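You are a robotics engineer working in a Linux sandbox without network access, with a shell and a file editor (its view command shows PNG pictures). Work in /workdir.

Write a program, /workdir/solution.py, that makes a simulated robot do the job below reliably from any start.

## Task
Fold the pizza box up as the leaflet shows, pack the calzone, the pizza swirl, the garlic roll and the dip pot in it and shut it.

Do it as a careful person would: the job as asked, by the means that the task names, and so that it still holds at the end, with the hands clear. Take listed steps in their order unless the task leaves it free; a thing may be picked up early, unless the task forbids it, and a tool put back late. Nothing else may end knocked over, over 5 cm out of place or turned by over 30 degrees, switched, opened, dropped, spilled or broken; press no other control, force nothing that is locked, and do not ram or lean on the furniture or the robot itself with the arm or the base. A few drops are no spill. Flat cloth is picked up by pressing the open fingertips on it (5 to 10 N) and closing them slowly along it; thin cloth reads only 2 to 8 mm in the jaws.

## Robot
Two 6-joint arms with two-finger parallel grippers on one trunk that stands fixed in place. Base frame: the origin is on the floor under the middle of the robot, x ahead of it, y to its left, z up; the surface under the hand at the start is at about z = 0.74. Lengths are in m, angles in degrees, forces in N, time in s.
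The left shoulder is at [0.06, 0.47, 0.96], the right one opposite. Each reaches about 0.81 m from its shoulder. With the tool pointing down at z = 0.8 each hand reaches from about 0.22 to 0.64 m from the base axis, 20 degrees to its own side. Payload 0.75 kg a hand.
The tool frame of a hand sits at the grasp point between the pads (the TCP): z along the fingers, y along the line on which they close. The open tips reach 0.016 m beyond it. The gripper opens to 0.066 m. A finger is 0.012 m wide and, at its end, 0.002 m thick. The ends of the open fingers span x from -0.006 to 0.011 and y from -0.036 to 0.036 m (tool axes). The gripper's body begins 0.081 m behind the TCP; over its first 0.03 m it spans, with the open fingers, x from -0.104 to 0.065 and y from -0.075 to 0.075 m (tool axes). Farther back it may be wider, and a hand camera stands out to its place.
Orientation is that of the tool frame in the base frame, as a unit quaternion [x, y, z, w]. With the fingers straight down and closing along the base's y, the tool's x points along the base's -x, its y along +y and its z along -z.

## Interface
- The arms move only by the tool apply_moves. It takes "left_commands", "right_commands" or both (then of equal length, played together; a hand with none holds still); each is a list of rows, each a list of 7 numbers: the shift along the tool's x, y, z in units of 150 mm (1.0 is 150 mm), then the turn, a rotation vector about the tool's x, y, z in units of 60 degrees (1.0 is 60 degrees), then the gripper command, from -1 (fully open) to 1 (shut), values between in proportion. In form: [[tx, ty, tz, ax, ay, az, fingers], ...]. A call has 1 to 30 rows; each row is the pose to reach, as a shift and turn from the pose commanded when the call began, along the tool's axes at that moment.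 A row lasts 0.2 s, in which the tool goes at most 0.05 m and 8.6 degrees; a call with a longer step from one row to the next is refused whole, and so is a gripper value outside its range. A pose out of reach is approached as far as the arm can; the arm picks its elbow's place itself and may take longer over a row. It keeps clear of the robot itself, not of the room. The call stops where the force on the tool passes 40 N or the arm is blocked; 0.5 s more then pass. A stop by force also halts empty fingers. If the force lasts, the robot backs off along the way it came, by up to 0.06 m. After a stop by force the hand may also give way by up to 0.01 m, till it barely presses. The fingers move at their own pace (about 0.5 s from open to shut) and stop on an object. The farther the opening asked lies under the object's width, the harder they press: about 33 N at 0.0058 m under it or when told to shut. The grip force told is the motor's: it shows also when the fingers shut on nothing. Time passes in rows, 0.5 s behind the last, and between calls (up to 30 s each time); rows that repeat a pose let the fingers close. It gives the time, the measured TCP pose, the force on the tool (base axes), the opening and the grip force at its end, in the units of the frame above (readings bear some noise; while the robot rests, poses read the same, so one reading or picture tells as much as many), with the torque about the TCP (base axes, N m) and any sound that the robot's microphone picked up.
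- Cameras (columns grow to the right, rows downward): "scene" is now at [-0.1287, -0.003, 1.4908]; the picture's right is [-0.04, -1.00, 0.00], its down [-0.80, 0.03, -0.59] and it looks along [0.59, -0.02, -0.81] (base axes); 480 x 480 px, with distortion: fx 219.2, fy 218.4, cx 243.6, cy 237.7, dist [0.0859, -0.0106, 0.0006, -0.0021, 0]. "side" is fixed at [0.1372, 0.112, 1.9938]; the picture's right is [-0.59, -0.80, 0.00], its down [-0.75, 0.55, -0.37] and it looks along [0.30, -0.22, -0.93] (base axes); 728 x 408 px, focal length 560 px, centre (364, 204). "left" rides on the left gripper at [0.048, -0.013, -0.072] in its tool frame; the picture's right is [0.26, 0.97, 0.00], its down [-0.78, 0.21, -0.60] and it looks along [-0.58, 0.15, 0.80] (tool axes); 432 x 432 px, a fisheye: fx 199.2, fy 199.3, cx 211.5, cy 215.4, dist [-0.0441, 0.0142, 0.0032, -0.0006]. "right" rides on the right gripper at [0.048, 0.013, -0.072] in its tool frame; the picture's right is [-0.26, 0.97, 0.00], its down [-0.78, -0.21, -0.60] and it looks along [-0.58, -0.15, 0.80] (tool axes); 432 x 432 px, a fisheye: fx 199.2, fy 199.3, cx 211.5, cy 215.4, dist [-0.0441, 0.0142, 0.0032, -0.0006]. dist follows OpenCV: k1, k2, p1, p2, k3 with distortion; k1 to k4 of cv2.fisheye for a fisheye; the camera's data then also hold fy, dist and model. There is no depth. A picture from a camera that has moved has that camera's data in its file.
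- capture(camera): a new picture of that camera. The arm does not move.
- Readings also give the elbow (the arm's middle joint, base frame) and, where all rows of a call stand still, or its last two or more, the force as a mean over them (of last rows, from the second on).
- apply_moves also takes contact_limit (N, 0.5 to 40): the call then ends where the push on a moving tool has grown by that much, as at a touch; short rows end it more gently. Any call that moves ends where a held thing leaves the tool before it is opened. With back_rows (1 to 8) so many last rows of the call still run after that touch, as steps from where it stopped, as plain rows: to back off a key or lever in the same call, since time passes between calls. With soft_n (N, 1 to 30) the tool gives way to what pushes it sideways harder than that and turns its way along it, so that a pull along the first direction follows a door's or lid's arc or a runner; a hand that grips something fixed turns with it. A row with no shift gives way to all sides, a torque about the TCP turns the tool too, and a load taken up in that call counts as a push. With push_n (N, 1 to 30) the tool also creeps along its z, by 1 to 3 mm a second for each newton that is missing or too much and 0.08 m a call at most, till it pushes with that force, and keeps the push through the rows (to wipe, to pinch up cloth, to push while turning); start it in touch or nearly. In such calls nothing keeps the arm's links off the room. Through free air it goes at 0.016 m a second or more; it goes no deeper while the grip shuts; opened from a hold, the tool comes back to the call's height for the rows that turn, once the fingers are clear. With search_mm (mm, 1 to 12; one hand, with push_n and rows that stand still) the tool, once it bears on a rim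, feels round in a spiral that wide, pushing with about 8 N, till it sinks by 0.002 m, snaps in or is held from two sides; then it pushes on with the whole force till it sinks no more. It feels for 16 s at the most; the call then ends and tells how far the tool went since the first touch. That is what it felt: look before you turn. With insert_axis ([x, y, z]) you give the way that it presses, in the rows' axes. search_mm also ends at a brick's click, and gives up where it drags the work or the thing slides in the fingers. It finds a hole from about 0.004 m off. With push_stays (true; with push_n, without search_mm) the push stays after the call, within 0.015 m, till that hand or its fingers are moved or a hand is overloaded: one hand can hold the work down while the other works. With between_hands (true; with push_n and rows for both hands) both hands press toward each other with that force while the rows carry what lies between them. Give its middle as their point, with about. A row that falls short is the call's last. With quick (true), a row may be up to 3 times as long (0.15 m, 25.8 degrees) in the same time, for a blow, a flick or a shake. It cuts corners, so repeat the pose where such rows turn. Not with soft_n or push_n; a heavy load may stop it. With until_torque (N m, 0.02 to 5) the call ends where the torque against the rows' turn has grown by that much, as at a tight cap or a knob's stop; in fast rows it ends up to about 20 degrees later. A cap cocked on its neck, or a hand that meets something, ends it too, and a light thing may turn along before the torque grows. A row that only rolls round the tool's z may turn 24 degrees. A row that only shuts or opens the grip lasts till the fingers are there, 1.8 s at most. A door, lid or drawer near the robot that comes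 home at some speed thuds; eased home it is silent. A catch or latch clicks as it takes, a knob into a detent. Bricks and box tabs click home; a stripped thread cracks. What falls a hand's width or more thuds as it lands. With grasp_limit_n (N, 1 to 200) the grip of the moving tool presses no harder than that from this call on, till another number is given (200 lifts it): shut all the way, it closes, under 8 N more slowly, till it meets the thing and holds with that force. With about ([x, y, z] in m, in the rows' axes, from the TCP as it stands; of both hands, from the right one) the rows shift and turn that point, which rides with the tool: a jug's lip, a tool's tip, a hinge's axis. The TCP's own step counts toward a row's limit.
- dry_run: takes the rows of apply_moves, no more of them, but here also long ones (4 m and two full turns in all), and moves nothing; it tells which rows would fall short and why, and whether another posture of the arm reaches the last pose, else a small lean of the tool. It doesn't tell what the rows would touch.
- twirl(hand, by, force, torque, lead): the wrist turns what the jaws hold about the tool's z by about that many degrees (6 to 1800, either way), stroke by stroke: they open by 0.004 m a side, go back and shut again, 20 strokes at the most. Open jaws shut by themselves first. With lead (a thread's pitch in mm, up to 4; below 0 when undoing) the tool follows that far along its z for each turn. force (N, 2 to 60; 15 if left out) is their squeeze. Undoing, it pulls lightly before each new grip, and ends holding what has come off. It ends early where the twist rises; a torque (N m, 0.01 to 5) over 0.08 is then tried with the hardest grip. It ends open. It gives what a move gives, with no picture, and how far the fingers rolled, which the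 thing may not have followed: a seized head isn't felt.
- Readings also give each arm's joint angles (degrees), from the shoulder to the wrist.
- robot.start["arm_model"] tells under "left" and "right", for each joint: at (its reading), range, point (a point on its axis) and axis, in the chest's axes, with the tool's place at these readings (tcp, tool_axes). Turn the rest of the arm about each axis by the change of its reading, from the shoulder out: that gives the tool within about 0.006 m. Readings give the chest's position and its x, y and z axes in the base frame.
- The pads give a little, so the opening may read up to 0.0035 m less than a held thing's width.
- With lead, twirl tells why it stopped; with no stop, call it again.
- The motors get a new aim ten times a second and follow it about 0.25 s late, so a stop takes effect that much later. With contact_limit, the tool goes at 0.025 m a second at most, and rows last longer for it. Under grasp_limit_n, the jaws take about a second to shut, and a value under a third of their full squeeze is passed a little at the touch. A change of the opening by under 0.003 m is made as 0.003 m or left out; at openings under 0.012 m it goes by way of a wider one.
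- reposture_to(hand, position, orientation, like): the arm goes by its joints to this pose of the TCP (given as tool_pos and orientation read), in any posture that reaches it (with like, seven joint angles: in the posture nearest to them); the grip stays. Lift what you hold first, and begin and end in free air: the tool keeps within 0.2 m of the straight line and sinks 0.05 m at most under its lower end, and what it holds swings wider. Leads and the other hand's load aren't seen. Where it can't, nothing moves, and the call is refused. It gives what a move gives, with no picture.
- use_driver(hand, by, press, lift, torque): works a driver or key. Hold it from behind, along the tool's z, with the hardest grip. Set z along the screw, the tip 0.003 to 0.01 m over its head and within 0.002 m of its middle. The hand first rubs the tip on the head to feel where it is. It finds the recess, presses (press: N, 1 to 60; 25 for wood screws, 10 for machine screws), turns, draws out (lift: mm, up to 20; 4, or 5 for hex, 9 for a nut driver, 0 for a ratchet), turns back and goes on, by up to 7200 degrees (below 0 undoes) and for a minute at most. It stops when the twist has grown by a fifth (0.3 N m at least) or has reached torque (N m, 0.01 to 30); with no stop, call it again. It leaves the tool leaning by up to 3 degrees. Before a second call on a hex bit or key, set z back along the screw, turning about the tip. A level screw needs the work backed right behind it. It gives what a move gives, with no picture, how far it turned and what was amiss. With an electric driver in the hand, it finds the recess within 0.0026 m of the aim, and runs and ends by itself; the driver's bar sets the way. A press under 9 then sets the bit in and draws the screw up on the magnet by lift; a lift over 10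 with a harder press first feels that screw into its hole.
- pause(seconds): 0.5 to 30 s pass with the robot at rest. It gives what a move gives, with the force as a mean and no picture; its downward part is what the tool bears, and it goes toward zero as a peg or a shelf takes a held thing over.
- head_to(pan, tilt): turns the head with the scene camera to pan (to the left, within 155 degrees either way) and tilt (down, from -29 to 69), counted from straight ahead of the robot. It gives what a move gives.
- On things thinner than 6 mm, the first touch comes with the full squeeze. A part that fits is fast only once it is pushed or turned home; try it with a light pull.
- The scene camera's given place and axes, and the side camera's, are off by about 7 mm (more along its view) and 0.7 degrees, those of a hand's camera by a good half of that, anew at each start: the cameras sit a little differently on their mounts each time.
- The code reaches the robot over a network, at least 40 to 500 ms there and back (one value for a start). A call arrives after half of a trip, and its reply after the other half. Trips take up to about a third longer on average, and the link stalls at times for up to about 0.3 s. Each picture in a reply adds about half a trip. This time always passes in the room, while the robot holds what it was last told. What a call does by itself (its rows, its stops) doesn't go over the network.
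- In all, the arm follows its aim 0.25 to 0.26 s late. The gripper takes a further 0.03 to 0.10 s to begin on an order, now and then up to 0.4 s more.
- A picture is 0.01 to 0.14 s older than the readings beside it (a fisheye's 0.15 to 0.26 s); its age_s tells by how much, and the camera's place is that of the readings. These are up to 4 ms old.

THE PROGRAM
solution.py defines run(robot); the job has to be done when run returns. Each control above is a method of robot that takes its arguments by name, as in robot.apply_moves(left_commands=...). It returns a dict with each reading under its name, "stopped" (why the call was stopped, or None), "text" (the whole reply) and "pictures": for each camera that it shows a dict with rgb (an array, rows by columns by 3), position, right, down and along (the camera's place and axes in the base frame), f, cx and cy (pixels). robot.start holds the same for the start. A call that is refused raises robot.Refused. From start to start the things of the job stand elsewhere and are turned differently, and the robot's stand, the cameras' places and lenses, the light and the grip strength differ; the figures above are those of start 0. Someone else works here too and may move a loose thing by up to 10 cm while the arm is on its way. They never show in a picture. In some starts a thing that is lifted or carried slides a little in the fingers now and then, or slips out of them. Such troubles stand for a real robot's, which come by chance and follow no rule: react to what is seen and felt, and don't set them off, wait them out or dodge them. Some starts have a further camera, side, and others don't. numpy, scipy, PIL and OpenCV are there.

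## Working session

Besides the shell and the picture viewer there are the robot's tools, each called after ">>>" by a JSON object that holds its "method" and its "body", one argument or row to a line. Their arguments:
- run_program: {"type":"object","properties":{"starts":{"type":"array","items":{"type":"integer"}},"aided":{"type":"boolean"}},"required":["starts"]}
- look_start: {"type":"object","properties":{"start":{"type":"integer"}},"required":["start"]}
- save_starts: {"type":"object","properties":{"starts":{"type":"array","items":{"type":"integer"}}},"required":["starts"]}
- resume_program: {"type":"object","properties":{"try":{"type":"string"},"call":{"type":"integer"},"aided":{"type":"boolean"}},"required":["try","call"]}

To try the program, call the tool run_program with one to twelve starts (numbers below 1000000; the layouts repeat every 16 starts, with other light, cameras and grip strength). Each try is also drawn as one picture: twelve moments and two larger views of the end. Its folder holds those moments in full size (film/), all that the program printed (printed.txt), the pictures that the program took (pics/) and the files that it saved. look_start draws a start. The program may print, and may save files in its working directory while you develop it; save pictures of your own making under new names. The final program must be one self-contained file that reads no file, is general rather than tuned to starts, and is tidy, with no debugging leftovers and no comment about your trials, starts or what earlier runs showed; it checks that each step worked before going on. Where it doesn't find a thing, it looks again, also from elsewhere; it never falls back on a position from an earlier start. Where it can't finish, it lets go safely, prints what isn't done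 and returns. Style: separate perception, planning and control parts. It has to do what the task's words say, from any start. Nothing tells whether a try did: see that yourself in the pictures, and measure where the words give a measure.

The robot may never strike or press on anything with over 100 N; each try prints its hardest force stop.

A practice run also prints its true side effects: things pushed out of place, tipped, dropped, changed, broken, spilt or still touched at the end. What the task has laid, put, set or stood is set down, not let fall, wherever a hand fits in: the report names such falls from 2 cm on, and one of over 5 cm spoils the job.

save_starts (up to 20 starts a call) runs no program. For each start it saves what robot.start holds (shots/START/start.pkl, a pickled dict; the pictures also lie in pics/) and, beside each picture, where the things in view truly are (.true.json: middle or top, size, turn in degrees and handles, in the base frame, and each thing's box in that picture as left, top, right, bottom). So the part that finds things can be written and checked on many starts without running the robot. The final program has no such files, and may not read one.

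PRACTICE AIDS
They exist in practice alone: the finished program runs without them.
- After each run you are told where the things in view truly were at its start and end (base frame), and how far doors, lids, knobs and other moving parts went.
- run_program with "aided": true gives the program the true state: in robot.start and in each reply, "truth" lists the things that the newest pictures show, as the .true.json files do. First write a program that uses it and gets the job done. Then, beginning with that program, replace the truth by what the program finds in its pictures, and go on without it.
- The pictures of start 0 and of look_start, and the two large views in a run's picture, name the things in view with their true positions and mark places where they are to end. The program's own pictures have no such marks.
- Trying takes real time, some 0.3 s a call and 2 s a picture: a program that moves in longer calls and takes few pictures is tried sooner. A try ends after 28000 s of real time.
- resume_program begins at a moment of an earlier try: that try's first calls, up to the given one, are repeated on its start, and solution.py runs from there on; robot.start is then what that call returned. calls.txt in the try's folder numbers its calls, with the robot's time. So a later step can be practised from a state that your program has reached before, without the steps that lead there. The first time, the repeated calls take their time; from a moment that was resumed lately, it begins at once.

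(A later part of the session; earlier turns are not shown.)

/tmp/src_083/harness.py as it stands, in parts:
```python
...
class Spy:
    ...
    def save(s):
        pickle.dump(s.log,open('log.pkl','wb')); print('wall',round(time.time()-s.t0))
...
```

>>> {"method": "run_program", "body": {
  "starts": [106,122,104,109,111,107,96,101,108,98],
  "aided": false
}}

```text
start 106: the program ran to its end; ended at 2189 s after 1261 calls; force stops 0; side effects: none; picture: runs/086_start106/film.png
truly, at the start (base frame, m): pizza box middle [0.366, -0.257, 0.741], turned -176.0 degrees; calzone middle [0.264, 0.057, 0.762], turned -87.0 degrees; pizza box inside top [0.366, -0.259, 0.743], turned -176.0 degrees; pizza swirl middle [0.344, 0.053, 0.76], turned -53.0 degrees; garlic roll middle [0.424, 0.05, 0.762], turned -93.0 degrees; dip pot middle [0.501, 0.046, 0.762], turned -83.0 degrees; cooling board middle [0.384, 0.052, 0.745], turned -93.0 degrees; pizza box leaflet middle [0.614, -0.323, 0.873], turned -85.0 degrees; pizza box inner wall middle [0.355, -0.083, 0.741], turned to 0.0 degrees (shut 90.0, open 0.0); pizza box wall top middle [0.357, -0.11, 0.741], turned to -0.0 degrees (shut 90.0, open 0.0); pizza box back wall middle [0.374, -0.378, 0.741], turned to -0.0 degrees (shut 90.0, open 0.0); pizza box left back ear middle [0.489, -0.37, 0.741], turned to 0.0 degrees (shut 90.0, open 0.0); pizza box front wall middle [0.359, -0.137, 0.741], turned to -0.0 degrees (shut 90.0, open 0.0); pizza box left side middle [0.482, -0.25, 0.741], turned to 0.0 degrees (shut 90.0, open 0.0); folded class t-shirt middle [0.376, 0.273, 0.791], turned -90.0 degrees; pizza box right front ear middle [0.243, -0.142, 0.741], turned to -0.0 degrees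 (shut 90.0, open 0.0)
truly, at the end (base frame, m): pizza box middle [0.311, -0.106, 0.741], turned -179.0 degrees; calzone middle [0.272, -0.088, 0.755], turned -86.0 degrees; pizza box inside top [0.311, -0.108, 0.743], turned -179.0 degrees; pizza swirl middle [0.346, -0.066, 0.753], turned -75.0 degrees; garlic roll middle [0.349, -0.139, 0.755], turned -133.0 degrees; dip pot middle [0.282, -0.157, 0.755], turned -113.0 degrees; folded class t-shirt middle [0.376, 0.273, 0.791], turned -90.0 degrees; folded class t-shirt middle [0.378, 0.28, 0.771], turned -89.0 degrees; folded class t-shirt middle [0.366, 0.274, 0.75], turned -91.0 degrees; pizza box leaflet middle [0.614, -0.323, 0.873], turned -85.0 degrees; pizza box back wall middle [0.313, -0.203, 0.766], turned to 87.9 degrees (shut 90.0, open 0.0); pizza box left back ear middle [0.377, -0.198, 0.766], turned to 90.0 degrees (shut 90.0, open 0.0); pizza box right back ear middle [0.248, -0.2, 0.766], turned to 90.2 degrees (shut 90.0, open 0.0); pizza box lid middle [0.311, -0.113, 0.789], turned to 92.5 degrees (shut 90.0, open 0.0)
truly, parts that move: pizza box inner wall turns from 90 (shut) to 0 (open) degrees: 0 at the start, 0 to 109 on the way, 97.7 at the end; pizza box wall top turns from 90 (shut) to 0 (open) degrees: -0 at the start, -0.1 to 98.3 on the way, 81.4 at the end; pizza box back wall turns from 90 (shut) to 0 (open) degrees: -0 at the start, -1.6 to 90.5 on the way, 87.9 at the end; pizza box left back ear turns from 90 (shut) to 0 (open) degrees: 0 at the start, -27.9 to 164 on the way, 90 at the end; pizza box front wall turns from 90 (shut) to 0 (open) degrees: -0 at the start, -0.8 to 90.7 on the way, 89.5 at the end; pizza box left side turns from 90 (shut) to 0 (open) degrees: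 0 at the start, 0 to 148 on the way, 89.6 at the end; pizza box right front ear turns from 90 (shut) to 0 (open) degrees: -0 at the start, -64.2 to 162.2 on the way, 89.6 at the end; pizza box lid turns from 90 (shut) to 0 (open) degrees: 0 at the start, -0.7 to 92.5 on the way, 92.5 at the end
The box is folded, packed and shut.

start 122: the program ran to its end; ended at 2179 s after 1228 calls; force stops 0; side effects: none; picture: runs/086_start122/film.png
truly, at the start (base frame, m): pizza box middle [0.366, -0.257, 0.741], turned -176.0 degrees; calzone middle [0.264, 0.057, 0.762], turned -87.0 degrees; pizza box inside top [0.366, -0.259, 0.743], turned -176.0 degrees; pizza swirl middle [0.344, 0.053, 0.76], turned -53.0 degrees; garlic roll middle [0.424, 0.05, 0.762], turned -93.0 degrees; dip pot middle [0.501, 0.046, 0.762], turned -83.0 degrees; pizza box leaflet middle [0.614, -0.323, 0.873], turned -85.0 degrees; cooling board middle [0.384, 0.052, 0.745], turned -93.0 degrees; pizza box inner wall middle [0.355, -0.083, 0.741], turned to 0.0 degrees (shut 90.0, open 0.0); pizza box left back ear middle [0.489, -0.37, 0.741], turned to 0.0 degrees (shut 90.0, open 0.0); pizza box back wall middle [0.374, -0.378, 0.741], turned to -0.0 degrees (shut 90.0, open 0.0); pizza box left side middle [0.482, -0.25, 0.741], turned to 0.0 degrees (shut 90.0, open 0.0); pizza box wall top middle [0.357, -0.11, 0.741], turned to -0.0 degrees (shut 90.0, open 0.0); pizza box front wall middle [0.359, -0.137, 0.741], turned to -0.0 degrees (shut 90.0, open 0.0); folded class t-shirt middle [0.376, 0.273, 0.791], turned -90.0 degrees; pizza box left lid wing middle [0.487, -0.49, 0.741], turned to 0.0 degrees (shut 90.0, open 0.0)
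truly, at the end (base frame, m): pizza box middle [0.313, -0.11, 0.741], turned -178.0 degrees; calzone middle [0.275, -0.085, 0.755], turned -87.0 degrees; pizza box inside top [0.313, -0.112, 0.743], turned -178.0 degrees; pizza swirl middle [0.347, -0.071, 0.753], turned -74.0 degrees; garlic roll middle [0.352, -0.142, 0.755], turned -134.0 degrees; dip pot middle [0.285, -0.162, 0.755], turned -111.0 degrees; folded class t-shirt middle [0.376, 0.273, 0.791], turned -90.0 degrees; folded class t-shirt middle [0.378, 0.28, 0.771], turned -89.0 degrees; folded class t-shirt middle [0.366, 0.274, 0.75], turned -91.0 degrees; pizza box leaflet middle [0.614, -0.323, 0.873], turned -85.0 degrees; pizza box back wall middle [0.317, -0.208, 0.766], turned to 87.5 degrees (shut 90.0, open 0.0); pizza box left back ear middle [0.381, -0.201, 0.766], turned to 89.5 degrees (shut 90.0, open 0.0); pizza box right back ear middle [0.252, -0.206, 0.766], turned to 89.8 degrees (shut 90.0, open 0.0); pizza box lid middle [0.313, -0.117, 0.789], turned to 92.7 degrees (shut 90.0, open 0.0)
truly, parts that move: pizza box inner wall turns from 90 (shut) to 0 (open) degrees: 0 at the start, 0 to 109.2 on the way, 97.6 at the end; pizza box left back ear turns from 90 (shut) to 0 (open) degrees: 0 at the start, -20.5 to 162.8 on the way, 89.5 at the end; pizza box back wall turns from 90 (shut) to 0 (open) degrees: -0 at the start, -1.1 to 90.5 on the way, 87.5 at the end; pizza box left side turns from 90 (shut) to 0 (open) degrees: 0 at the start, 0 to 144.9 on the way, 89.6 at the end; pizza box wall top turns from 90 (shut) to 0 (open) degrees: -0 at the start, -0.1 to 98.4 on the way, 81.5 at the end; pizza box front wall turns from 90 (shut) to 0 (open) degrees: -0 at the start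, -3.3 to 91 on the way, 89.5 at the end; pizza box left lid wing turns from 90 (shut) to 0 (open) degrees: 0 at the start, 0 to 156.6 on the way, 89.6 at the end; pizza box lid turns from 90 (shut) to 0 (open) degrees: 0 at the start, -0.7 to 92.7 on the way, 92.7 at the end
The box is folded, packed and shut.

start 104: the program ran to its end; ended at 2212 s after 1309 calls; force stops 1, the hardest at 40 N; side effects: none; picture: runs/086_start104/film.png
truly, at the start (base frame, m): pizza box middle [0.319, -0.23, 0.741], turned 171.0 degrees; calzone middle [0.284, 0.087, 0.762], turned -88.0 degrees; pizza box inside top [0.319, -0.232, 0.743], turned 171.0 degrees; pizza swirl middle [0.364, 0.082, 0.76], turned -54.0 degrees; garlic roll middle [0.444, 0.077, 0.762], turned -94.0 degrees; dip pot middle [0.522, 0.073, 0.762], turned -84.0 degrees; pizza box leaflet middle [0.599, -0.313, 0.873], turned -93.0 degrees; pizza box left side middle [0.433, -0.249, 0.741], turned to 0.0 degrees (shut 90.0, open 0.0); pizza box left back ear middle [0.413, -0.368, 0.741], turned to 0.0 degrees (shut 90.0, open 0.0); pizza box back wall middle [0.299, -0.349, 0.741], turned to -0.0 degrees (shut 90.0, open 0.0); pizza box left front ear middle [0.453, -0.128, 0.741], turned to -0.0 degrees (shut 90.0, open 0.0); cooling board middle [0.404, 0.08, 0.745], turned -94.0 degrees; folded class t-shirt middle [0.376, 0.273, 0.791], turned -90.0 degrees; pizza box left lid wing middle [0.384, -0.484, 0.741], turned to 0.0 degrees (shut 90.0, open 0.0); pizza box front wall middle [0.339, -0.111, 0.741], turned to -0.0 degrees (shut 90.0, open 0.0); pizza box inner wall middle [0.347, -0.058, 0.741], turned to 0.0 degrees (shut 90.0, open 0.0)
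truly, at the end (base frame, m): pizza box middle [0.335, -0.101, 0.741], turned -172.0 degrees; calzone middle [0.293, -0.086, 0.755], turned -70.0 degrees; pizza box inside top [0.335, -0.103, 0.743], turned -172.0 degrees; pizza swirl middle [0.366, -0.058, 0.753], turned -73.0 degrees; garlic roll middle [0.377, -0.128, 0.755], turned -114.0 degrees; dip pot middle [0.312, -0.152, 0.755], turned -109.0 degrees; folded class t-shirt middle [0.376, 0.273, 0.791], turned -90.0 degrees; folded class t-shirt middle [0.378, 0.28, 0.771], turned -89.0 degrees; folded class t-shirt middle [0.366, 0.274, 0.75], turned -91.0 degrees; pizza box leaflet middle [0.599, -0.313, 0.873], turned -93.0 degrees; pizza box right back ear middle [0.284, -0.203, 0.766], turned to 89.7 degrees (shut 90.0, open 0.0); pizza box back wall middle [0.348, -0.198, 0.766], turned to 87.7 degrees (shut 90.0, open 0.0); pizza box left back ear middle [0.412, -0.185, 0.766], turned to 89.8 degrees (shut 90.0, open 0.0)
truly, parts that move: pizza box left side turns from 90 (shut) to 0 (open) degrees: 0 at the start, 0 to 147.9 on the way, 89.2 at the end; pizza box left back ear turns from 90 (shut) to 0 (open) degrees: 0 at the start, -27.8 to 160.6 on the way, 89.8 at the end; pizza box back wall turns from 90 (shut) to 0 (open) degrees: -0 at the start, -1.9 to 90.5 on the way, 87.7 at the end; pizza box left front ear turns from 90 (shut) to 0 (open) degrees: -0 at the start, -27.8 to 161.9 on the way, 89.6 at the end; pizza box left lid wing turns from 90 (shut) to 0 (open) degrees: 0 at the start, 0 to 159.2 on the way, 89.5 at the end; pizza box front wall turns from 90 (shut) to 0 (open) degrees: -0 at the start, -3 to 90.6 on the way, 89.5 at the end; pizza box inner wall turns from 90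 (shut) to 0 (open) degrees: 0 at the start, 0 to 109.3 on the way, 97.4 at the end; pizza box wall top turns from 90 (shut) to 0 (open) degrees: -0 at the start, -0.1 to 98.4 on the way, 81.6 at the end
The box is folded, packed and shut.

start 109: the program ran to its end; ended at 2179 s after 1279 calls; force stops 0; side effects: none; picture: runs/086_start109/film.png
truly, at the start (base frame, m): pizza box middle [0.322, -0.173, 0.741], turned 175.0 degrees; calzone middle [0.228, 0.151, 0.762], turned -81.0 degrees; pizza box inside top [0.322, -0.175, 0.743], turned 175.0 degrees; pizza swirl middle [0.307, 0.155, 0.76], turned -47.0 degrees; garlic roll middle [0.387, 0.16, 0.762], turned -87.0 degrees; dip pot middle [0.465, 0.165, 0.762], turned -77.0 degrees; cooling board middle [0.347, 0.158, 0.745], turned -87.0 degrees; pizza box inner wall middle [0.338, 0.001, 0.741], turned to 0.0 degrees (shut 90.0, open 0.0); pizza box wall top middle [0.336, -0.025, 0.741], turned to -0.0 degrees (shut 90.0, open 0.0); pizza box front wall middle [0.333, -0.053, 0.741], turned to -0.0 degrees (shut 90.0, open 0.0); folded class t-shirt middle [0.376, 0.373, 0.791], turned -90.0 degrees; pizza box left side middle [0.437, -0.184, 0.741], turned to 0.0 degrees (shut 90.0, open 0.0); pizza box left front ear middle [0.448, -0.062, 0.741], turned to -0.0 degrees (shut 90.0, open 0.0); folded class t-shirt middle [0.378, 0.38, 0.771], turned -89.0 degrees; pizza box right front ear middle [0.218, -0.04, 0.741], turned to -0.0 degrees (shut 90.0, open 0.0); pizza box right side middle [0.207, -0.162, 0.741], turned to 0.0 degrees (shut 90.0, open 0.0)
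truly, at the end (base frame, m): pizza box middle [0.352, -0.056, 0.741], turned -175.0 degrees; calzone middle [0.309, -0.038, 0.755], turned -77.0 degrees; pizza box inside top [0.352, -0.058, 0.743], turned -175.0 degrees; pizza swirl middle [0.383, -0.015, 0.753], turned -69.0 degrees; garlic roll middle [0.395, -0.087, 0.755], turned -130.0 degrees; folded class t-shirt middle [0.376, 0.373, 0.791], turned -90.0 degrees; folded class t-shirt middle [0.378, 0.38, 0.771], turned -89.0 degrees; folded class t-shirt middle [0.366, 0.374, 0.75], turned -91.0 degrees; pizza box back wall middle [0.361, -0.153, 0.766], turned to 87.8 degrees (shut 90.0, open 0.0); cooling board middle [0.347, 0.158, 0.745], turned -87.0 degrees; pizza box leaflet middle [0.603, -0.211, 0.873], turned -89.0 degrees; pizza box left back ear middle [0.425, -0.143, 0.765], turned to 89.5 degrees (shut 90.0, open 0.0)
truly, parts that move: pizza box inner wall turns from 90 (shut) to 0 (open) degrees: 0 at the start, 0 to 109.2 on the way, 97.2 at the end; pizza box wall top turns from 90 (shut) to 0 (open) degrees: -0 at the start, -0.2 to 98.3 on the way, 81.8 at the end; pizza box front wall turns from 90 (shut) to 0 (open) degrees: -0 at the start, -1.5 to 90.7 on the way, 89.5 at the end; pizza box left side turns from 90 (shut) to 0 (open) degrees: 0 at the start, 0 to 152.3 on the way, 90.1 at the end; pizza box left front ear turns from 90 (shut) to 0 (open) degrees: -0 at the start, -44.5 to 161.5 on the way, 89.6 at the end; pizza box right front ear turns from 90 (shut) to 0 (open) degrees: -0 at the start, -63.2 to 160.2 on the way, 89.6 at the end; pizza box right side turns from 90 (shut) to 0 (open) degrees: 0 at the start, 0 to 157.4 on the way, 89.2 at the end; pizza box lid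 flap turns from 90 (shut) to 0 (open) degrees: 0 at the start, -12.1 to 127.4 on the way, 87.2 at the end
The box is folded, packed and shut.

start 111: the program ran to its end; ended at 2178 s after 1211 calls; force stops 2, the hardest at 47 N; side effects: none; picture: runs/086_start111/film.png
truly, at the start (base frame, m): pizza box middle [0.323, -0.243, 0.741], turned -180.0 degrees; calzone middle [0.253, 0.069, 0.762], turned -89.0 degrees; pizza box inside top [0.323, -0.244, 0.743], turned -180.0 degrees; pizza swirl middle [0.333, 0.062, 0.76], turned -55.0 degrees; garlic roll middle [0.412, 0.056, 0.762], turned -95.0 degrees; dip pot middle [0.49, 0.05, 0.762], turned -85.0 degrees; folded class t-shirt middle [0.376, 0.273, 0.791], turned -90.0 degrees; cooling board middle [0.372, 0.059, 0.745], turned -95.0 degrees; folded class t-shirt middle [0.378, 0.28, 0.771], turned -89.0 degrees; pizza box left side middle [0.438, -0.242, 0.741], turned to 0.0 degrees (shut 90.0, open 0.0); folded class t-shirt middle [0.366, 0.274, 0.75], turned -91.0 degrees; pizza box back wall middle [0.323, -0.364, 0.741], turned to -0.0 degrees (shut 90.0, open 0.0); pizza box front wall middle [0.322, -0.122, 0.741], turned to -0.0 degrees (shut 90.0, open 0.0); pizza box left back ear middle [0.438, -0.363, 0.741], turned to 0.0 degrees (shut 90.0, open 0.0); pizza box left front ear middle [0.438, -0.12, 0.741], turned to -0.0 degrees (shut 90.0, open 0.0); pizza box wall top middle [0.322, -0.095, 0.741], turned to -0.0 degrees (shut 90.0, open 0.0)
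truly, at the end (base frame, m): pizza box middle [0.321, -0.111, 0.741], turned -180.0 degrees; calzone middle [0.278, -0.089, 0.755], turned -93.0 degrees; pizza box inside top [0.321, -0.113, 0.743], turned -180.0 degrees; pizza swirl middle [0.356, -0.076, 0.753], turned -78.0 degrees; garlic roll middle [0.358, -0.143, 0.755], turned -120.0 degrees; dip pot middle [0.291, -0.16, 0.755], turned -117.0 degrees; folded class t-shirt middle [0.376, 0.273, 0.791], turned -90.0 degrees; folded class t-shirt middle [0.378, 0.28, 0.771], turned -89.0 degrees; folded class t-shirt middle [0.366, 0.274, 0.75], turned -91.0 degrees; pizza box back wall middle [0.321, -0.209, 0.766], turned to 88.2 degrees (shut 90.0, open 0.0); pizza box left back ear middle [0.386, -0.204, 0.766], turned to 90.0 degrees (shut 90.0, open 0.0); pizza box right back ear middle [0.256, -0.204, 0.766], turned to 90.7 degrees (shut 90.0, open 0.0); pizza box leaflet middle [0.636, -0.286, 0.873], turned -105.0 degrees
truly, parts that move: pizza box left side turns from 90 (shut) to 0 (open) degrees: 0 at the start, 0 to 149.9 on the way, 89.7 at the end; pizza box back wall turns from 90 (shut) to 0 (open) degrees: -0 at the start, -0.6 to 90.5 on the way, 88.2 at the end; pizza box front wall turns from 90 (shut) to 0 (open) degrees: -0 at the start, -0.9 to 90.7 on the way, 89.4 at the end; pizza box left back ear turns from 90 (shut) to 0 (open) degrees: 0 at the start, -36.1 to 162.2 on the way, 90 at the end; pizza box left front ear turns from 90 (shut) to 0 (open) degrees: -0 at the start, -35.5 to 161.3 on the way, 89.6 at the end; pizza box wall top turns from 90 (shut) to 0 (open) degrees: -0 at the start, -0.1 to 98.3 on the way, 82.6 at the end; pizza box right side turns from 90 (shut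) to 0 (open) degrees: 0 at the start, 0 to 159.7 on the way, 89.2 at the end; pizza box inner wall turns from 90 (shut) to 0 (open) degrees: 0 at the start, 0 to 109.8 on the way, 96.5 at the end
The box is folded, packed and shut.

start 107: the program ran to its end; ended at 2378 s after 1369 calls; force stops 0; side effects: none; picture: runs/086_start107/film.png
truly, at the start (base frame, m): pizza box middle [0.296, -0.194, 0.741], turned -160.0 degrees; calzone middle [0.294, 0.088, 0.762], turned -91.0 degrees; pizza box inside top [0.297, -0.196, 0.743], turned -160.0 degrees; pizza swirl middle [0.373, 0.078, 0.76], turned -57.0 degrees; garlic roll middle [0.452, 0.068, 0.762], turned -97.0 degrees; dip pot middle [0.53, 0.057, 0.762], turned -87.0 degrees; folded class t-shirt middle [0.376, 0.273, 0.791], turned -90.0 degrees; folded class t-shirt middle [0.378, 0.28, 0.771], turned -89.0 degrees; cooling board middle [0.413, 0.073, 0.745], turned -97.0 degrees; pizza box left side middle [0.405, -0.155, 0.741], turned to 0.0 degrees (shut 90.0, open 0.0); pizza box front wall middle [0.255, -0.081, 0.741], turned to -0.0 degrees (shut 90.0, open 0.0); folded class t-shirt middle [0.366, 0.274, 0.75], turned -91.0 degrees; pizza box left front ear middle [0.364, -0.04, 0.741], turned to -0.0 degrees (shut 90.0, open 0.0); pizza box wall top middle [0.246, -0.055, 0.741], turned to -0.0 degrees (shut 90.0, open 0.0); pizza box inner wall middle [0.237, -0.03, 0.741], turned to 0.0 degrees (shut 90.0, open 0.0); pizza box right side middle [0.187, -0.233, 0.741], turned to 0.0 degrees (shut 90.0, open 0.0)
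truly, at the end (base frame, m): pizza box middle [0.332, -0.103, 0.741], turned -174.0 degrees; calzone middle [0.292, -0.086, 0.755], turned -81.0 degrees; pizza box inside top [0.332, -0.105, 0.743], turned -174.0 degrees; pizza swirl middle [0.363, -0.06, 0.753], turned -80.0 degrees; garlic roll middle [0.372, -0.132, 0.755], turned -120.0 degrees; dip pot middle [0.306, -0.153, 0.755], turned -114.0 degrees; folded class t-shirt middle [0.376, 0.273, 0.791], turned -90.0 degrees; folded class t-shirt middle [0.378, 0.28, 0.771], turned -89.0 degrees; folded class t-shirt middle [0.366, 0.274, 0.75], turned -91.0 degrees; pizza box back wall middle [0.342, -0.2, 0.766], turned to 87.6 degrees (shut 90.0, open 0.0); pizza box right back ear middle [0.277, -0.202, 0.766], turned to 89.9 degrees (shut 90.0, open 0.0); pizza box left back ear middle [0.406, -0.189, 0.766], turned to 89.4 degrees (shut 90.0, open 0.0); pizza box leaflet middle [0.654, -0.308, 0.873], turned -77.0 degrees
truly, parts that move: pizza box left side turns from 90 (shut) to 0 (open) degrees: 0 at the start, 0 to 148.1 on the way, 89.6 at the end; pizza box front wall turns from 90 (shut) to 0 (open) degrees: -0 at the start, -1.3 to 91 on the way, 89.5 at the end; pizza box left front ear turns from 90 (shut) to 0 (open) degrees: -0 at the start, -27.8 to 163.8 on the way, 89.6 at the end; pizza box wall top turns from 90 (shut) to 0 (open) degrees: -0 at the start, -0.1 to 98.1 on the way, 81.2 at the end; pizza box inner wall turns from 90 (shut) to 0 (open) degrees: 0 at the start, 0 to 109.4 on the way, 97.9 at the end; pizza box right side turns from 90 (shut) to 0 (open) degrees: 0 at the start, 0 to 151.1 on the way, 89.2 at the end; pizza box back wall turns from 90 (shut) to 0 (open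) degrees: -0 at the start, -1.2 to 90.5 on the way, 87.6 at the end; pizza box right lid wing turns from 90 (shut) to 0 (open) degrees: 0 at the start, 0 to 158.1 on the way, 88.7 at the end
The box is folded, packed and shut.

start 96: the program ran to its end; ended at 1138 s after 626 calls; force stops 0; side effects: none; picture: runs/086_start96/film.png
truly, at the start (base frame, m): pizza box middle [0.423, -0.202, 0.741], turned -170.0 degrees; calzone middle [0.406, 0.088, 0.762], turned -84.0 degrees; pizza box inside top [0.424, -0.204, 0.743], turned -170.0 degrees; pizza swirl middle [0.486, 0.088, 0.76], turned -50.0 degrees; garlic roll middle [0.566, 0.088, 0.762], turned -90.0 degrees; dip pot middle [0.644, 0.089, 0.762], turned -80.0 degrees; folded class t-shirt middle [0.526, 0.273, 0.791], turned -90.0 degrees; folded class t-shirt middle [0.528, 0.28, 0.771], turned -89.0 degrees; cooling board middle [0.526, 0.088, 0.745], turned -90.0 degrees; folded class t-shirt middle [0.516, 0.274, 0.75], turned -91.0 degrees; pizza box inner wall middle [0.394, -0.03, 0.741], turned to 0.0 degrees (shut 90.0, open 0.0); pizza box wall top middle [0.399, -0.056, 0.741], turned to -0.0 degrees (shut 90.0, open 0.0); pizza box right front ear middle [0.289, -0.101, 0.741], turned to -0.0 degrees (shut 90.0, open 0.0); pizza box right side middle [0.309, -0.221, 0.741], turned to 0.0 degrees (shut 90.0, open 0.0); pizza box front wall middle [0.403, -0.083, 0.741], turned to -0.0 degrees (shut 90.0, open 0.0); pizza box left front ear middle [0.517, -0.062, 0.741], turned to -0.0 degrees (shut 90.0, open 0.0)
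truly, at the end (base frame, m): pizza box middle [0.387, -0.141, 0.741], turned -177.0 degrees; calzone middle [0.406, 0.088, 0.762], turned -84.0 degrees; pizza box inside top [0.387, -0.143, 0.743], turned -177.0 degrees; pizza swirl middle [0.486, 0.088, 0.76], turned -50.0 degrees; garlic roll middle [0.566, 0.088, 0.762], turned -90.0 degrees; dip pot middle [0.644, 0.089, 0.762], turned -80.0 degrees; pizza box lid flap middle [0.405, -0.488, 0.742], turned to 0.0 degrees (shut 90.0, open 0.0); pizza box right lid wing middle [0.294, -0.386, 0.742], turned to 0.2 degrees (shut 90.0, open 0.0); pizza box lid middle [0.399, -0.377, 0.741], turned to -0.0 degrees (shut 90.0, open 0.0); pizza box left lid wing middle [0.505, -0.375, 0.742], turned to 0.2 degrees (shut 90.0, open 0.0); pizza box right back ear middle [0.328, -0.239, 0.765], turned to 86.8 degrees (shut 90.0, open 0.0); pizza box back wall middle [0.393, -0.262, 0.741], turned to -0.0 degrees (shut 90.0, open 0.0); folded class t-shirt middle [0.526, 0.273, 0.791], turned -90.0 degrees; folded class t-shirt middle [0.528, 0.28, 0.771], turned -89.0 degrees; pizza box left back ear middle [0.457, -0.234, 0.766], turned to 83.8 degrees (shut 90.0, open 0.0); folded class t-shirt middle [0.516, 0.274, 0.75], turned -91.0 degrees
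truly, parts that move: pizza box inner wall turns from 90 (shut) to 0 (open) degrees: 0 at the start, 0 to 109.8 on the way, 63.5 at the end; pizza box wall top turns from 90 (shut) to 0 (open) degrees: -0 at the start, -0.1 to 97.1 on the way, 51.1 at the end; pizza box right front ear turns from 90 (shut) to 0 (open) degrees: -0 at the start, -68.9 to 161.6 on the way, 89.6 at the end; pizza box right side turns from 90 (shut) to 0 (open) degrees: 0 at the start, 0 to 159.4 on the way, 91.6 at the end; pizza box front wall turns from 90 (shut) to 0 (open) degrees: -0 at the start, -1.5 to 90.7 on the way, 52.1 at the end; pizza box left front ear turns from 90 (shut) to 0 (open) degrees: -0 at the start, -29.3 to 161.5 on the way, 89 at the end; pizza box right back ear turns from 90 (shut) to 0 (open) degrees: 0 at the start, -69.4 to 164.8 on the way, 86.8 at the end; pizza box back wall turns from 90 (shut) to 0 (open) degrees: -0 at the start, -0.9 to 1 on the way, -0 at the end
Stopped because the box is not where it was. Not done: lock the front wall, fold the far wing, fold the near wing, raise the lid, pack the calzone, pack the pizza swirl, pack the garlic roll, pack the dip pot, shut the lid.

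start 101: the program ran to its end; ended at 2521 s after 1260 calls; force stops 0; side effects: none; picture: runs/086_start101/film.png
truly, at the start (base frame, m): pizza box middle [0.423, -0.162, 0.741], turned 179.0 degrees; calzone middle [0.254, 0.104, 0.762], turned -80.0 degrees; pizza box inside top [0.423, -0.163, 0.743], turned 179.0 degrees; pizza swirl middle [0.334, 0.11, 0.76], turned -46.0 degrees; garlic roll middle [0.414, 0.116, 0.762], turned -86.0 degrees; dip pot middle [0.492, 0.122, 0.762], turned -76.0 degrees; pizza box right side middle [0.307, -0.16, 0.741], turned to 0.0 degrees (shut 90.0, open 0.0); pizza box right front ear middle [0.309, -0.038, 0.741], turned to -0.0 degrees (shut 90.0, open 0.0); pizza box front wall middle [0.424, -0.041, 0.741], turned to -0.0 degrees (shut 90.0, open 0.0); cooling board middle [0.374, 0.113, 0.745], turned -86.0 degrees; pizza box wall top middle [0.425, -0.014, 0.741], turned to -0.0 degrees (shut 90.0, open 0.0); pizza box right back ear middle [0.306, -0.281, 0.741], turned to 0.0 degrees (shut 90.0, open 0.0); pizza box inner wall middle [0.425, 0.013, 0.741], turned to 0.0 degrees (shut 90.0, open 0.0); pizza box back wall middle [0.421, -0.282, 0.741], turned to -0.0 degrees (shut 90.0, open 0.0); folded class t-shirt middle [0.426, 0.323, 0.791], turned -90.0 degrees; pizza box left side middle [0.539, -0.163, 0.741], turned to 0.0 degrees (shut 90.0, open 0.0)
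truly, at the end (base frame, m): pizza box middle [0.341, -0.079, 0.741], turned -172.0 degrees; calzone middle [0.298, -0.065, 0.755], turned -81.0 degrees; pizza box inside top [0.341, -0.08, 0.743], turned -172.0 degrees; pizza swirl middle [0.371, -0.037, 0.753], turned -81.0 degrees; garlic roll middle [0.381, -0.105, 0.755], turned -122.0 degrees; dip pot middle [0.318, -0.129, 0.755], turned -106.0 degrees; folded class t-shirt middle [0.426, 0.323, 0.791], turned -90.0 degrees; folded class t-shirt middle [0.428, 0.33, 0.771], turned -89.0 degrees; folded class t-shirt middle [0.416, 0.324, 0.75], turned -91.0 degrees; pizza box back wall middle [0.354, -0.175, 0.766], turned to 87.9 degrees (shut 90.0, open 0.0); pizza box left back ear middle [0.417, -0.162, 0.766], turned to 89.7 degrees (shut 90.0, open 0.0)
truly, parts that move: pizza box right side turns from 90 (shut) to 0 (open) degrees: 0 at the start, 0 to 150.9 on the way, 89.4 at the end; pizza box right front ear turns from 90 (shut) to 0 (open) degrees: -0 at the start, -39.6 to 161.5 on the way, 89.6 at the end; pizza box front wall turns from 90 (shut) to 0 (open) degrees: -0 at the start, -2.2 to 90.7 on the way, 89.5 at the end; pizza box wall top turns from 90 (shut) to 0 (open) degrees: -0 at the start, -0.1 to 98.3 on the way, 81.1 at the end; pizza box right back ear turns from 90 (shut) to 0 (open) degrees: 0 at the start, -40.2 to 164.2 on the way, 90.3 at the end; pizza box inner wall turns from 90 (shut) to 0 (open) degrees: 0 at the start, 0 to 109.8 on the way, 98 at the end; pizza box back wall turns from 90 (shut) to 0 (open) degrees: -0 at the start, -1 to 90.5 on the way, 87.9 at the end; pizza box left side turns from 90 (shut) to 0 (open) degrees: 0 at the start, -0.1 to 149.7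 on the way, 89.8 at the end
The box is folded, packed and shut.

start 108: the program ran to its end; ended at 2280 s after 1080 calls; force stops 1, the hardest at 40 N; side effects: none; picture: runs/086_start108/film.png
truly, at the start (base frame, m): pizza box middle [0.434, -0.255, 0.741], turned 166.0 degrees; calzone middle [0.354, 0.08, 0.762], turned -82.0 degrees; pizza box inside top [0.434, -0.257, 0.743], turned 166.0 degrees; pizza swirl middle [0.434, 0.082, 0.76], turned -48.0 degrees; garlic roll middle [0.514, 0.085, 0.762], turned -88.0 degrees; dip pot middle [0.592, 0.087, 0.762], turned -78.0 degrees; pizza box right side middle [0.322, -0.227, 0.741], turned to 0.0 degrees (shut 90.0, open 0.0); pizza box right front ear middle [0.352, -0.109, 0.741], turned to -0.0 degrees (shut 90.0, open 0.0); pizza box front wall middle [0.464, -0.138, 0.741], turned to -0.0 degrees (shut 90.0, open 0.0); pizza box wall top middle [0.47, -0.112, 0.741], turned to -0.0 degrees (shut 90.0, open 0.0); pizza box inner wall middle [0.477, -0.086, 0.741], turned to 0.0 degrees (shut 90.0, open 0.0); pizza box right back ear middle [0.293, -0.344, 0.741], turned to 0.0 degrees (shut 90.0, open 0.0); cooling board middle [0.474, 0.083, 0.745], turned -88.0 degrees; pizza box back wall middle [0.405, -0.373, 0.741], turned to -0.0 degrees (shut 90.0, open 0.0); pizza box left side middle [0.546, -0.283, 0.741], turned to 0.0 degrees (shut 90.0, open 0.0); folded class t-shirt middle [0.476, 0.273, 0.791], turned -90.0 degrees
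truly, at the end (base frame, m): pizza box middle [0.327, -0.105, 0.741], turned -171.0 degrees; calzone middle [0.287, -0.085, 0.755], turned -70.0 degrees; pizza box inside top [0.327, -0.107, 0.743], turned -171.0 degrees; pizza swirl middle [0.359, -0.064, 0.753], turned -73.0 degrees; garlic roll middle [0.369, -0.129, 0.755], turned -114.0 degrees; dip pot middle [0.304, -0.161, 0.755], turned -109.0 degrees; folded class t-shirt middle [0.476, 0.273, 0.791], turned -90.0 degrees; folded class t-shirt middle [0.478, 0.28, 0.771], turned -89.0 degrees; folded class t-shirt middle [0.466, 0.274, 0.75], turned -91.0 degrees; pizza box right back ear middle [0.276, -0.207, 0.766], turned to 90.2 degrees (shut 90.0, open 0.0); pizza box back wall middle [0.341, -0.201, 0.766], turned to 87.5 degrees (shut 90.0, open 0.0); pizza box left back ear middle [0.404, -0.188, 0.766], turned to 89.9 degrees (shut 90.0, open 0.0)
truly, parts that move: pizza box right side turns from 90 (shut) to 0 (open) degrees: 0 at the start, 0 to 156.3 on the way, 89.3 at the end; pizza box right front ear turns from 90 (shut) to 0 (open) degrees: -0 at the start, -59 to 161.7 on the way, 89.6 at the end; pizza box front wall turns from 90 (shut) to 0 (open) degrees: -0 at the start, -2.1 to 90.7 on the way, 89.5 at the end; pizza box wall top turns from 90 (shut) to 0 (open) degrees: -0 at the start, -0.1 to 98.3 on the way, 81.6 at the end; pizza box inner wall turns from 90 (shut) to 0 (open) degrees: 0 at the start, 0 to 109.4 on the way, 97.5 at the end; pizza box right back ear turns from 90 (shut) to 0 (open) degrees: 0 at the start, -59.4 to 163.8 on the way, 90.2 at the end; pizza box back wall turns from 90 (shut) to 0 (open) degrees: -0 at the start, -0.9 to 90.5 on the way, 87.5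 at the end; pizza box left side turns from 90 (shut) to 0 (open) degrees: 0 at the start, 0 to 149.9 on the way, 89.6 at the end
The box is folded, packed and shut.

start 98: the program ran to its end; ended at 2161 s after 1292 calls; force stops 1, the hardest at 40 N; side effects: none; picture: runs/086_start98/film.png
truly, at the start (base frame, m): pizza box middle [0.405, -0.221, 0.741], turned -179.0 degrees; calzone middle [0.265, 0.125, 0.762], turned -87.0 degrees; pizza box inside top [0.405, -0.222, 0.743], turned -179.0 degrees; pizza swirl middle [0.345, 0.121, 0.76], turned -53.0 degrees; garlic roll middle [0.425, 0.118, 0.762], turned -93.0 degrees; dip pot middle [0.503, 0.114, 0.762], turned -83.0 degrees; pizza box right front ear middle [0.287, -0.101, 0.741], turned to -0.0 degrees (shut 90.0, open 0.0); pizza box front wall middle [0.402, -0.1, 0.741], turned to -0.0 degrees (shut 90.0, open 0.0); pizza box wall top middle [0.402, -0.073, 0.741], turned to -0.0 degrees (shut 90.0, open 0.0); cooling board middle [0.385, 0.119, 0.745], turned -93.0 degrees; pizza box right side middle [0.29, -0.224, 0.741], turned to 0.0 degrees (shut 90.0, open 0.0); pizza box inner wall middle [0.401, -0.046, 0.741], turned to 0.0 degrees (shut 90.0, open 0.0); folded class t-shirt middle [0.426, 0.323, 0.791], turned -90.0 degrees; pizza box left front ear middle [0.518, -0.095, 0.741], turned to -0.0 degrees (shut 90.0, open 0.0); folded class t-shirt middle [0.428, 0.33, 0.771], turned -89.0 degrees; pizza box left side middle [0.521, -0.218, 0.741], turned to 0.0 degrees (shut 90.0, open 0.0)
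truly, at the end (base frame, m): pizza box middle [0.349, -0.09, 0.741], turned -172.0 degrees; calzone middle [0.307, -0.069, 0.755], turned -84.0 degrees; pizza box inside top [0.349, -0.092, 0.743], turned -172.0 degrees; pizza swirl middle [0.378, -0.044, 0.753], turned -74.0 degrees; garlic roll middle [0.386, -0.111, 0.755], turned -130.0 degrees; dip pot middle [0.325, -0.141, 0.755], turned -111.0 degrees; folded class t-shirt middle [0.426, 0.323, 0.791], turned -90.0 degrees; folded class t-shirt middle [0.428, 0.33, 0.771], turned -89.0 degrees; folded class t-shirt middle [0.416, 0.324, 0.75], turned -91.0 degrees; pizza box right back ear middle [0.297, -0.191, 0.766], turned to 89.8 degrees (shut 90.0, open 0.0); pizza box back wall middle [0.362, -0.187, 0.766], turned to 87.6 degrees (shut 90.0, open 0.0); pizza box left back ear middle [0.426, -0.174, 0.766], turned to 89.4 degrees (shut 90.0, open 0.0)
truly, parts that move: pizza box right front ear turns from 90 (shut) to 0 (open) degrees: -0 at the start, -70.4 to 161.8 on the way, 89.6 at the end; pizza box front wall turns from 90 (shut) to 0 (open) degrees: -0 at the start, -0.9 to 90.7 on the way, 89.5 at the end; pizza box wall top turns from 90 (shut) to 0 (open) degrees: -0 at the start, -0.1 to 98 on the way, 81.4 at the end; pizza box right side turns from 90 (shut) to 0 (open) degrees: 0 at the start, 0 to 159.8 on the way, 89.2 at the end; pizza box inner wall turns from 90 (shut) to 0 (open) degrees: 0 at the start, 0 to 109.5 on the way, 97.6 at the end; pizza box left front ear turns from 90 (shut) to 0 (open) degrees: -0 at the start, -27.1 to 161.7 on the way, 89.6 at the end; pizza box left side turns from 90 (shut) to 0 (open) degrees: 0 at the start, 0 to 147.3 on the way, 89.5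 at the end; pizza box right lid wing turns from 90 (shut) to 0 (open) degrees: 0 at the start, 0 to 158.6 on the way, 88.2 at the end
The box is folded, packed and shut.
```

View /workdir/runs/086_start96/film.png

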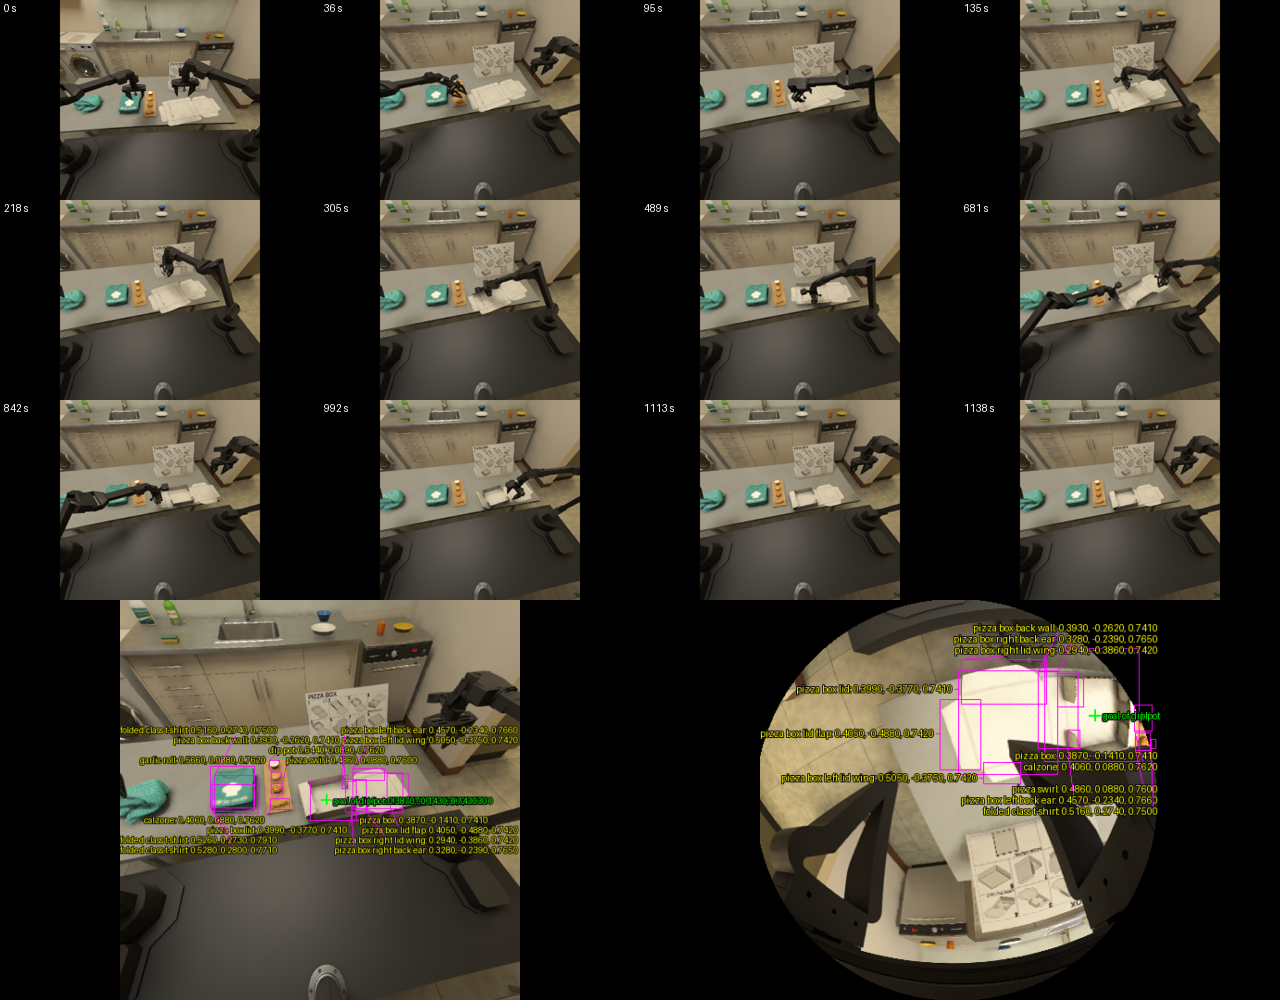

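```bash
cd /workdir; cp solution.py /workdir/dev/solution_086.py; ls runs/086_start96 runs/086_start96/pics | tail -30 | tr '\n' ' '; grep -n "capture" runs/086_start96/calls.txt | tail -24 | tr '\n' ';'; grep -v "apply_moves$\|capture$\|pause$" runs/086_start*/calls.txt | cut -c1-200 | head -30
```

```text
546_right.json 546_right.png 560_left.json 560_left.png 584_right.json 584_right.png 587_right.json 587_right.png 591_right.json 591_right.png 604_left.json 604_left.png 641_right.json 641_right.png 655_right.json 655_right.png 660_scene.json 660_scene.png 663_right.json 663_right.png 667_scene.json 667_scene.png 670_right.json 670_right.png 674_scene.json 674_scene.png 677_right.json 677_right.png 681_scene.json 681_scene.png 396:396 729.9 s capture;412:412 762.5 s capture;415:415 770.0 s capture;431:431 805.0 s capture;436:436 815.8 s capture;453:453 842.9 s capture;461:461 855.4 s capture;475:475 883.5 s capture;480:480 894.9 s capture;495:495 915.3 s capture;509:509 934.3 s capture;532:532 979.3 s capture;535:535 986.4 s capture;538:538 993.4 s capture;551:551 1012.2 s capture;587:587 1074.0 s capture;601:601 1093.9 s capture;605:605 1101.3 s capture;608:608 1106.1 s capture;612:612 1113.3 s capture;615:615 1118.1 s capture;619:619 1125.5 s capture;622:622 1130.4 s capture;626:626 1137.7 s capture;runs/086_start101/calls.txt:3 7.5 s head_to
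runs/086_start104/calls.txt:3 5.9 s head_to
runs/086_start106/calls.txt:3 6.1 s head_to
runs/086_start107/calls.txt:3 6.4 s head_to
runs/086_start108/calls.txt:3 7.2 s head_to
runs/086_start109/calls.txt:3 6.5 s head_to
runs/086_start111/calls.txt:3 6.1 s head_to
runs/086_start122/calls.txt:3 6.1 s head_to
runs/086_start96/calls.txt:3 6.2 s head_to
runs/086_start98/calls.txt:3 6.7 s head_to
```

```bash
cd /workdir; python - <<'E'
from PIL import Image
d='runs/086_start96/pics/'
n=['604_left','641_right','655_right','663_right','677_right','660_scene']
W=Image.new('RGB',(3*560,2*560))
for k,x in enumerate(n): W.paste(Image.open(d+x+'.png').convert('RGB').resize((560,560)),(k%3*560,k//3*560))
W.save('/tmp/m.png')
E
cat runs/086_start96/pics/663_right.json | head -c 600
```

```text
{"position": [0.2778, -0.0682, 0.9595], "right": [0.1939, 0.981, 0.0088], "down": [0.7881, -0.161, 0.5943], "along": [0.5844, -0.1083, -0.8042], "f": 199.2, "cx": 211.5, "cy": 215.4, "fy": 199.3, "dist": [-0.0441, 0.0142, 0.0032, -0.0006], "model": "fisheye", "age_s": 0.205}
```

View /tmp/m.png

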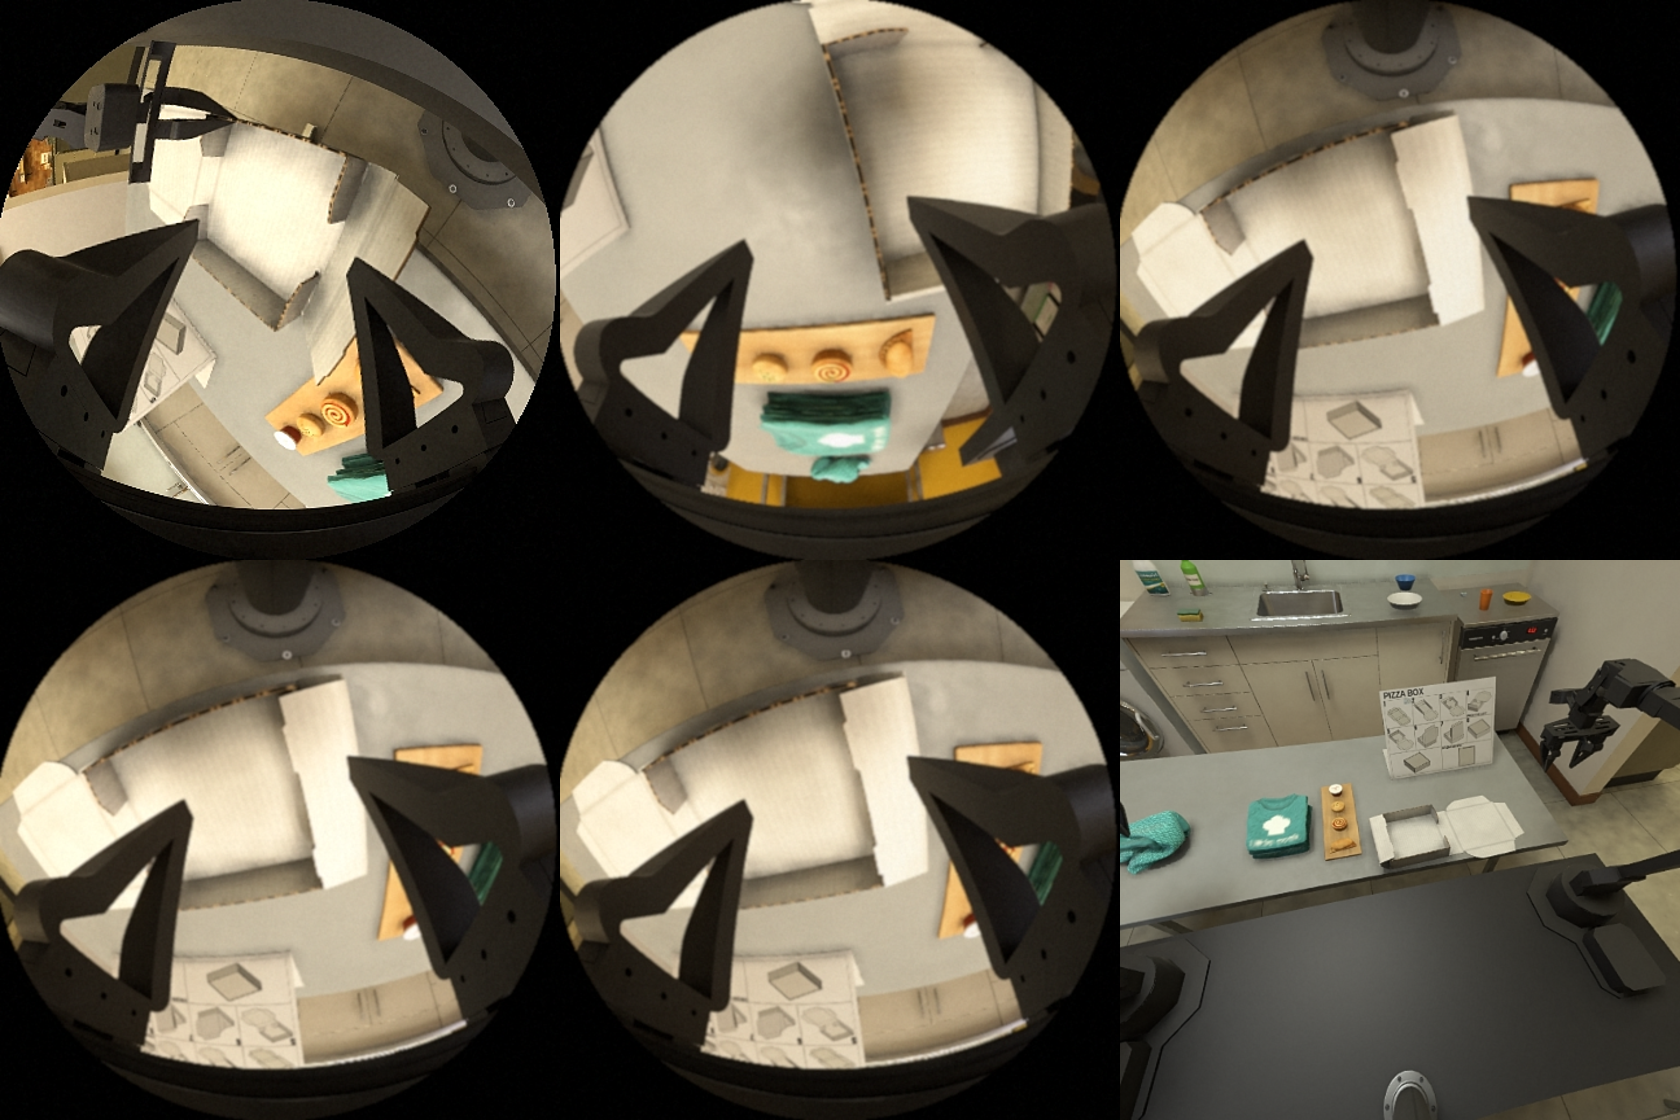

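```bash
cd /workdir; ls -S /tmp/*leaf* /workdir/*.png /workdir/dev/*.png 2>/dev/null | head; python - <<'E'
from PIL import Image
import glob
im=Image.open(sorted(glob.glob('runs/086_start106/film/*.png'))[0]); print(im.size)
print(glob.glob('runs/00[2-6]*/*.png')[:30])
E
```

```text
/tmp/leaf2.py
/tmp/leaf.py
(640, 400)
['runs/006_start2/film.png', 'runs/002_start0/film.png', 'runs/003_start2/film.png', 'runs/004_start2/film.png', 'runs/005_start2/film.png']
```

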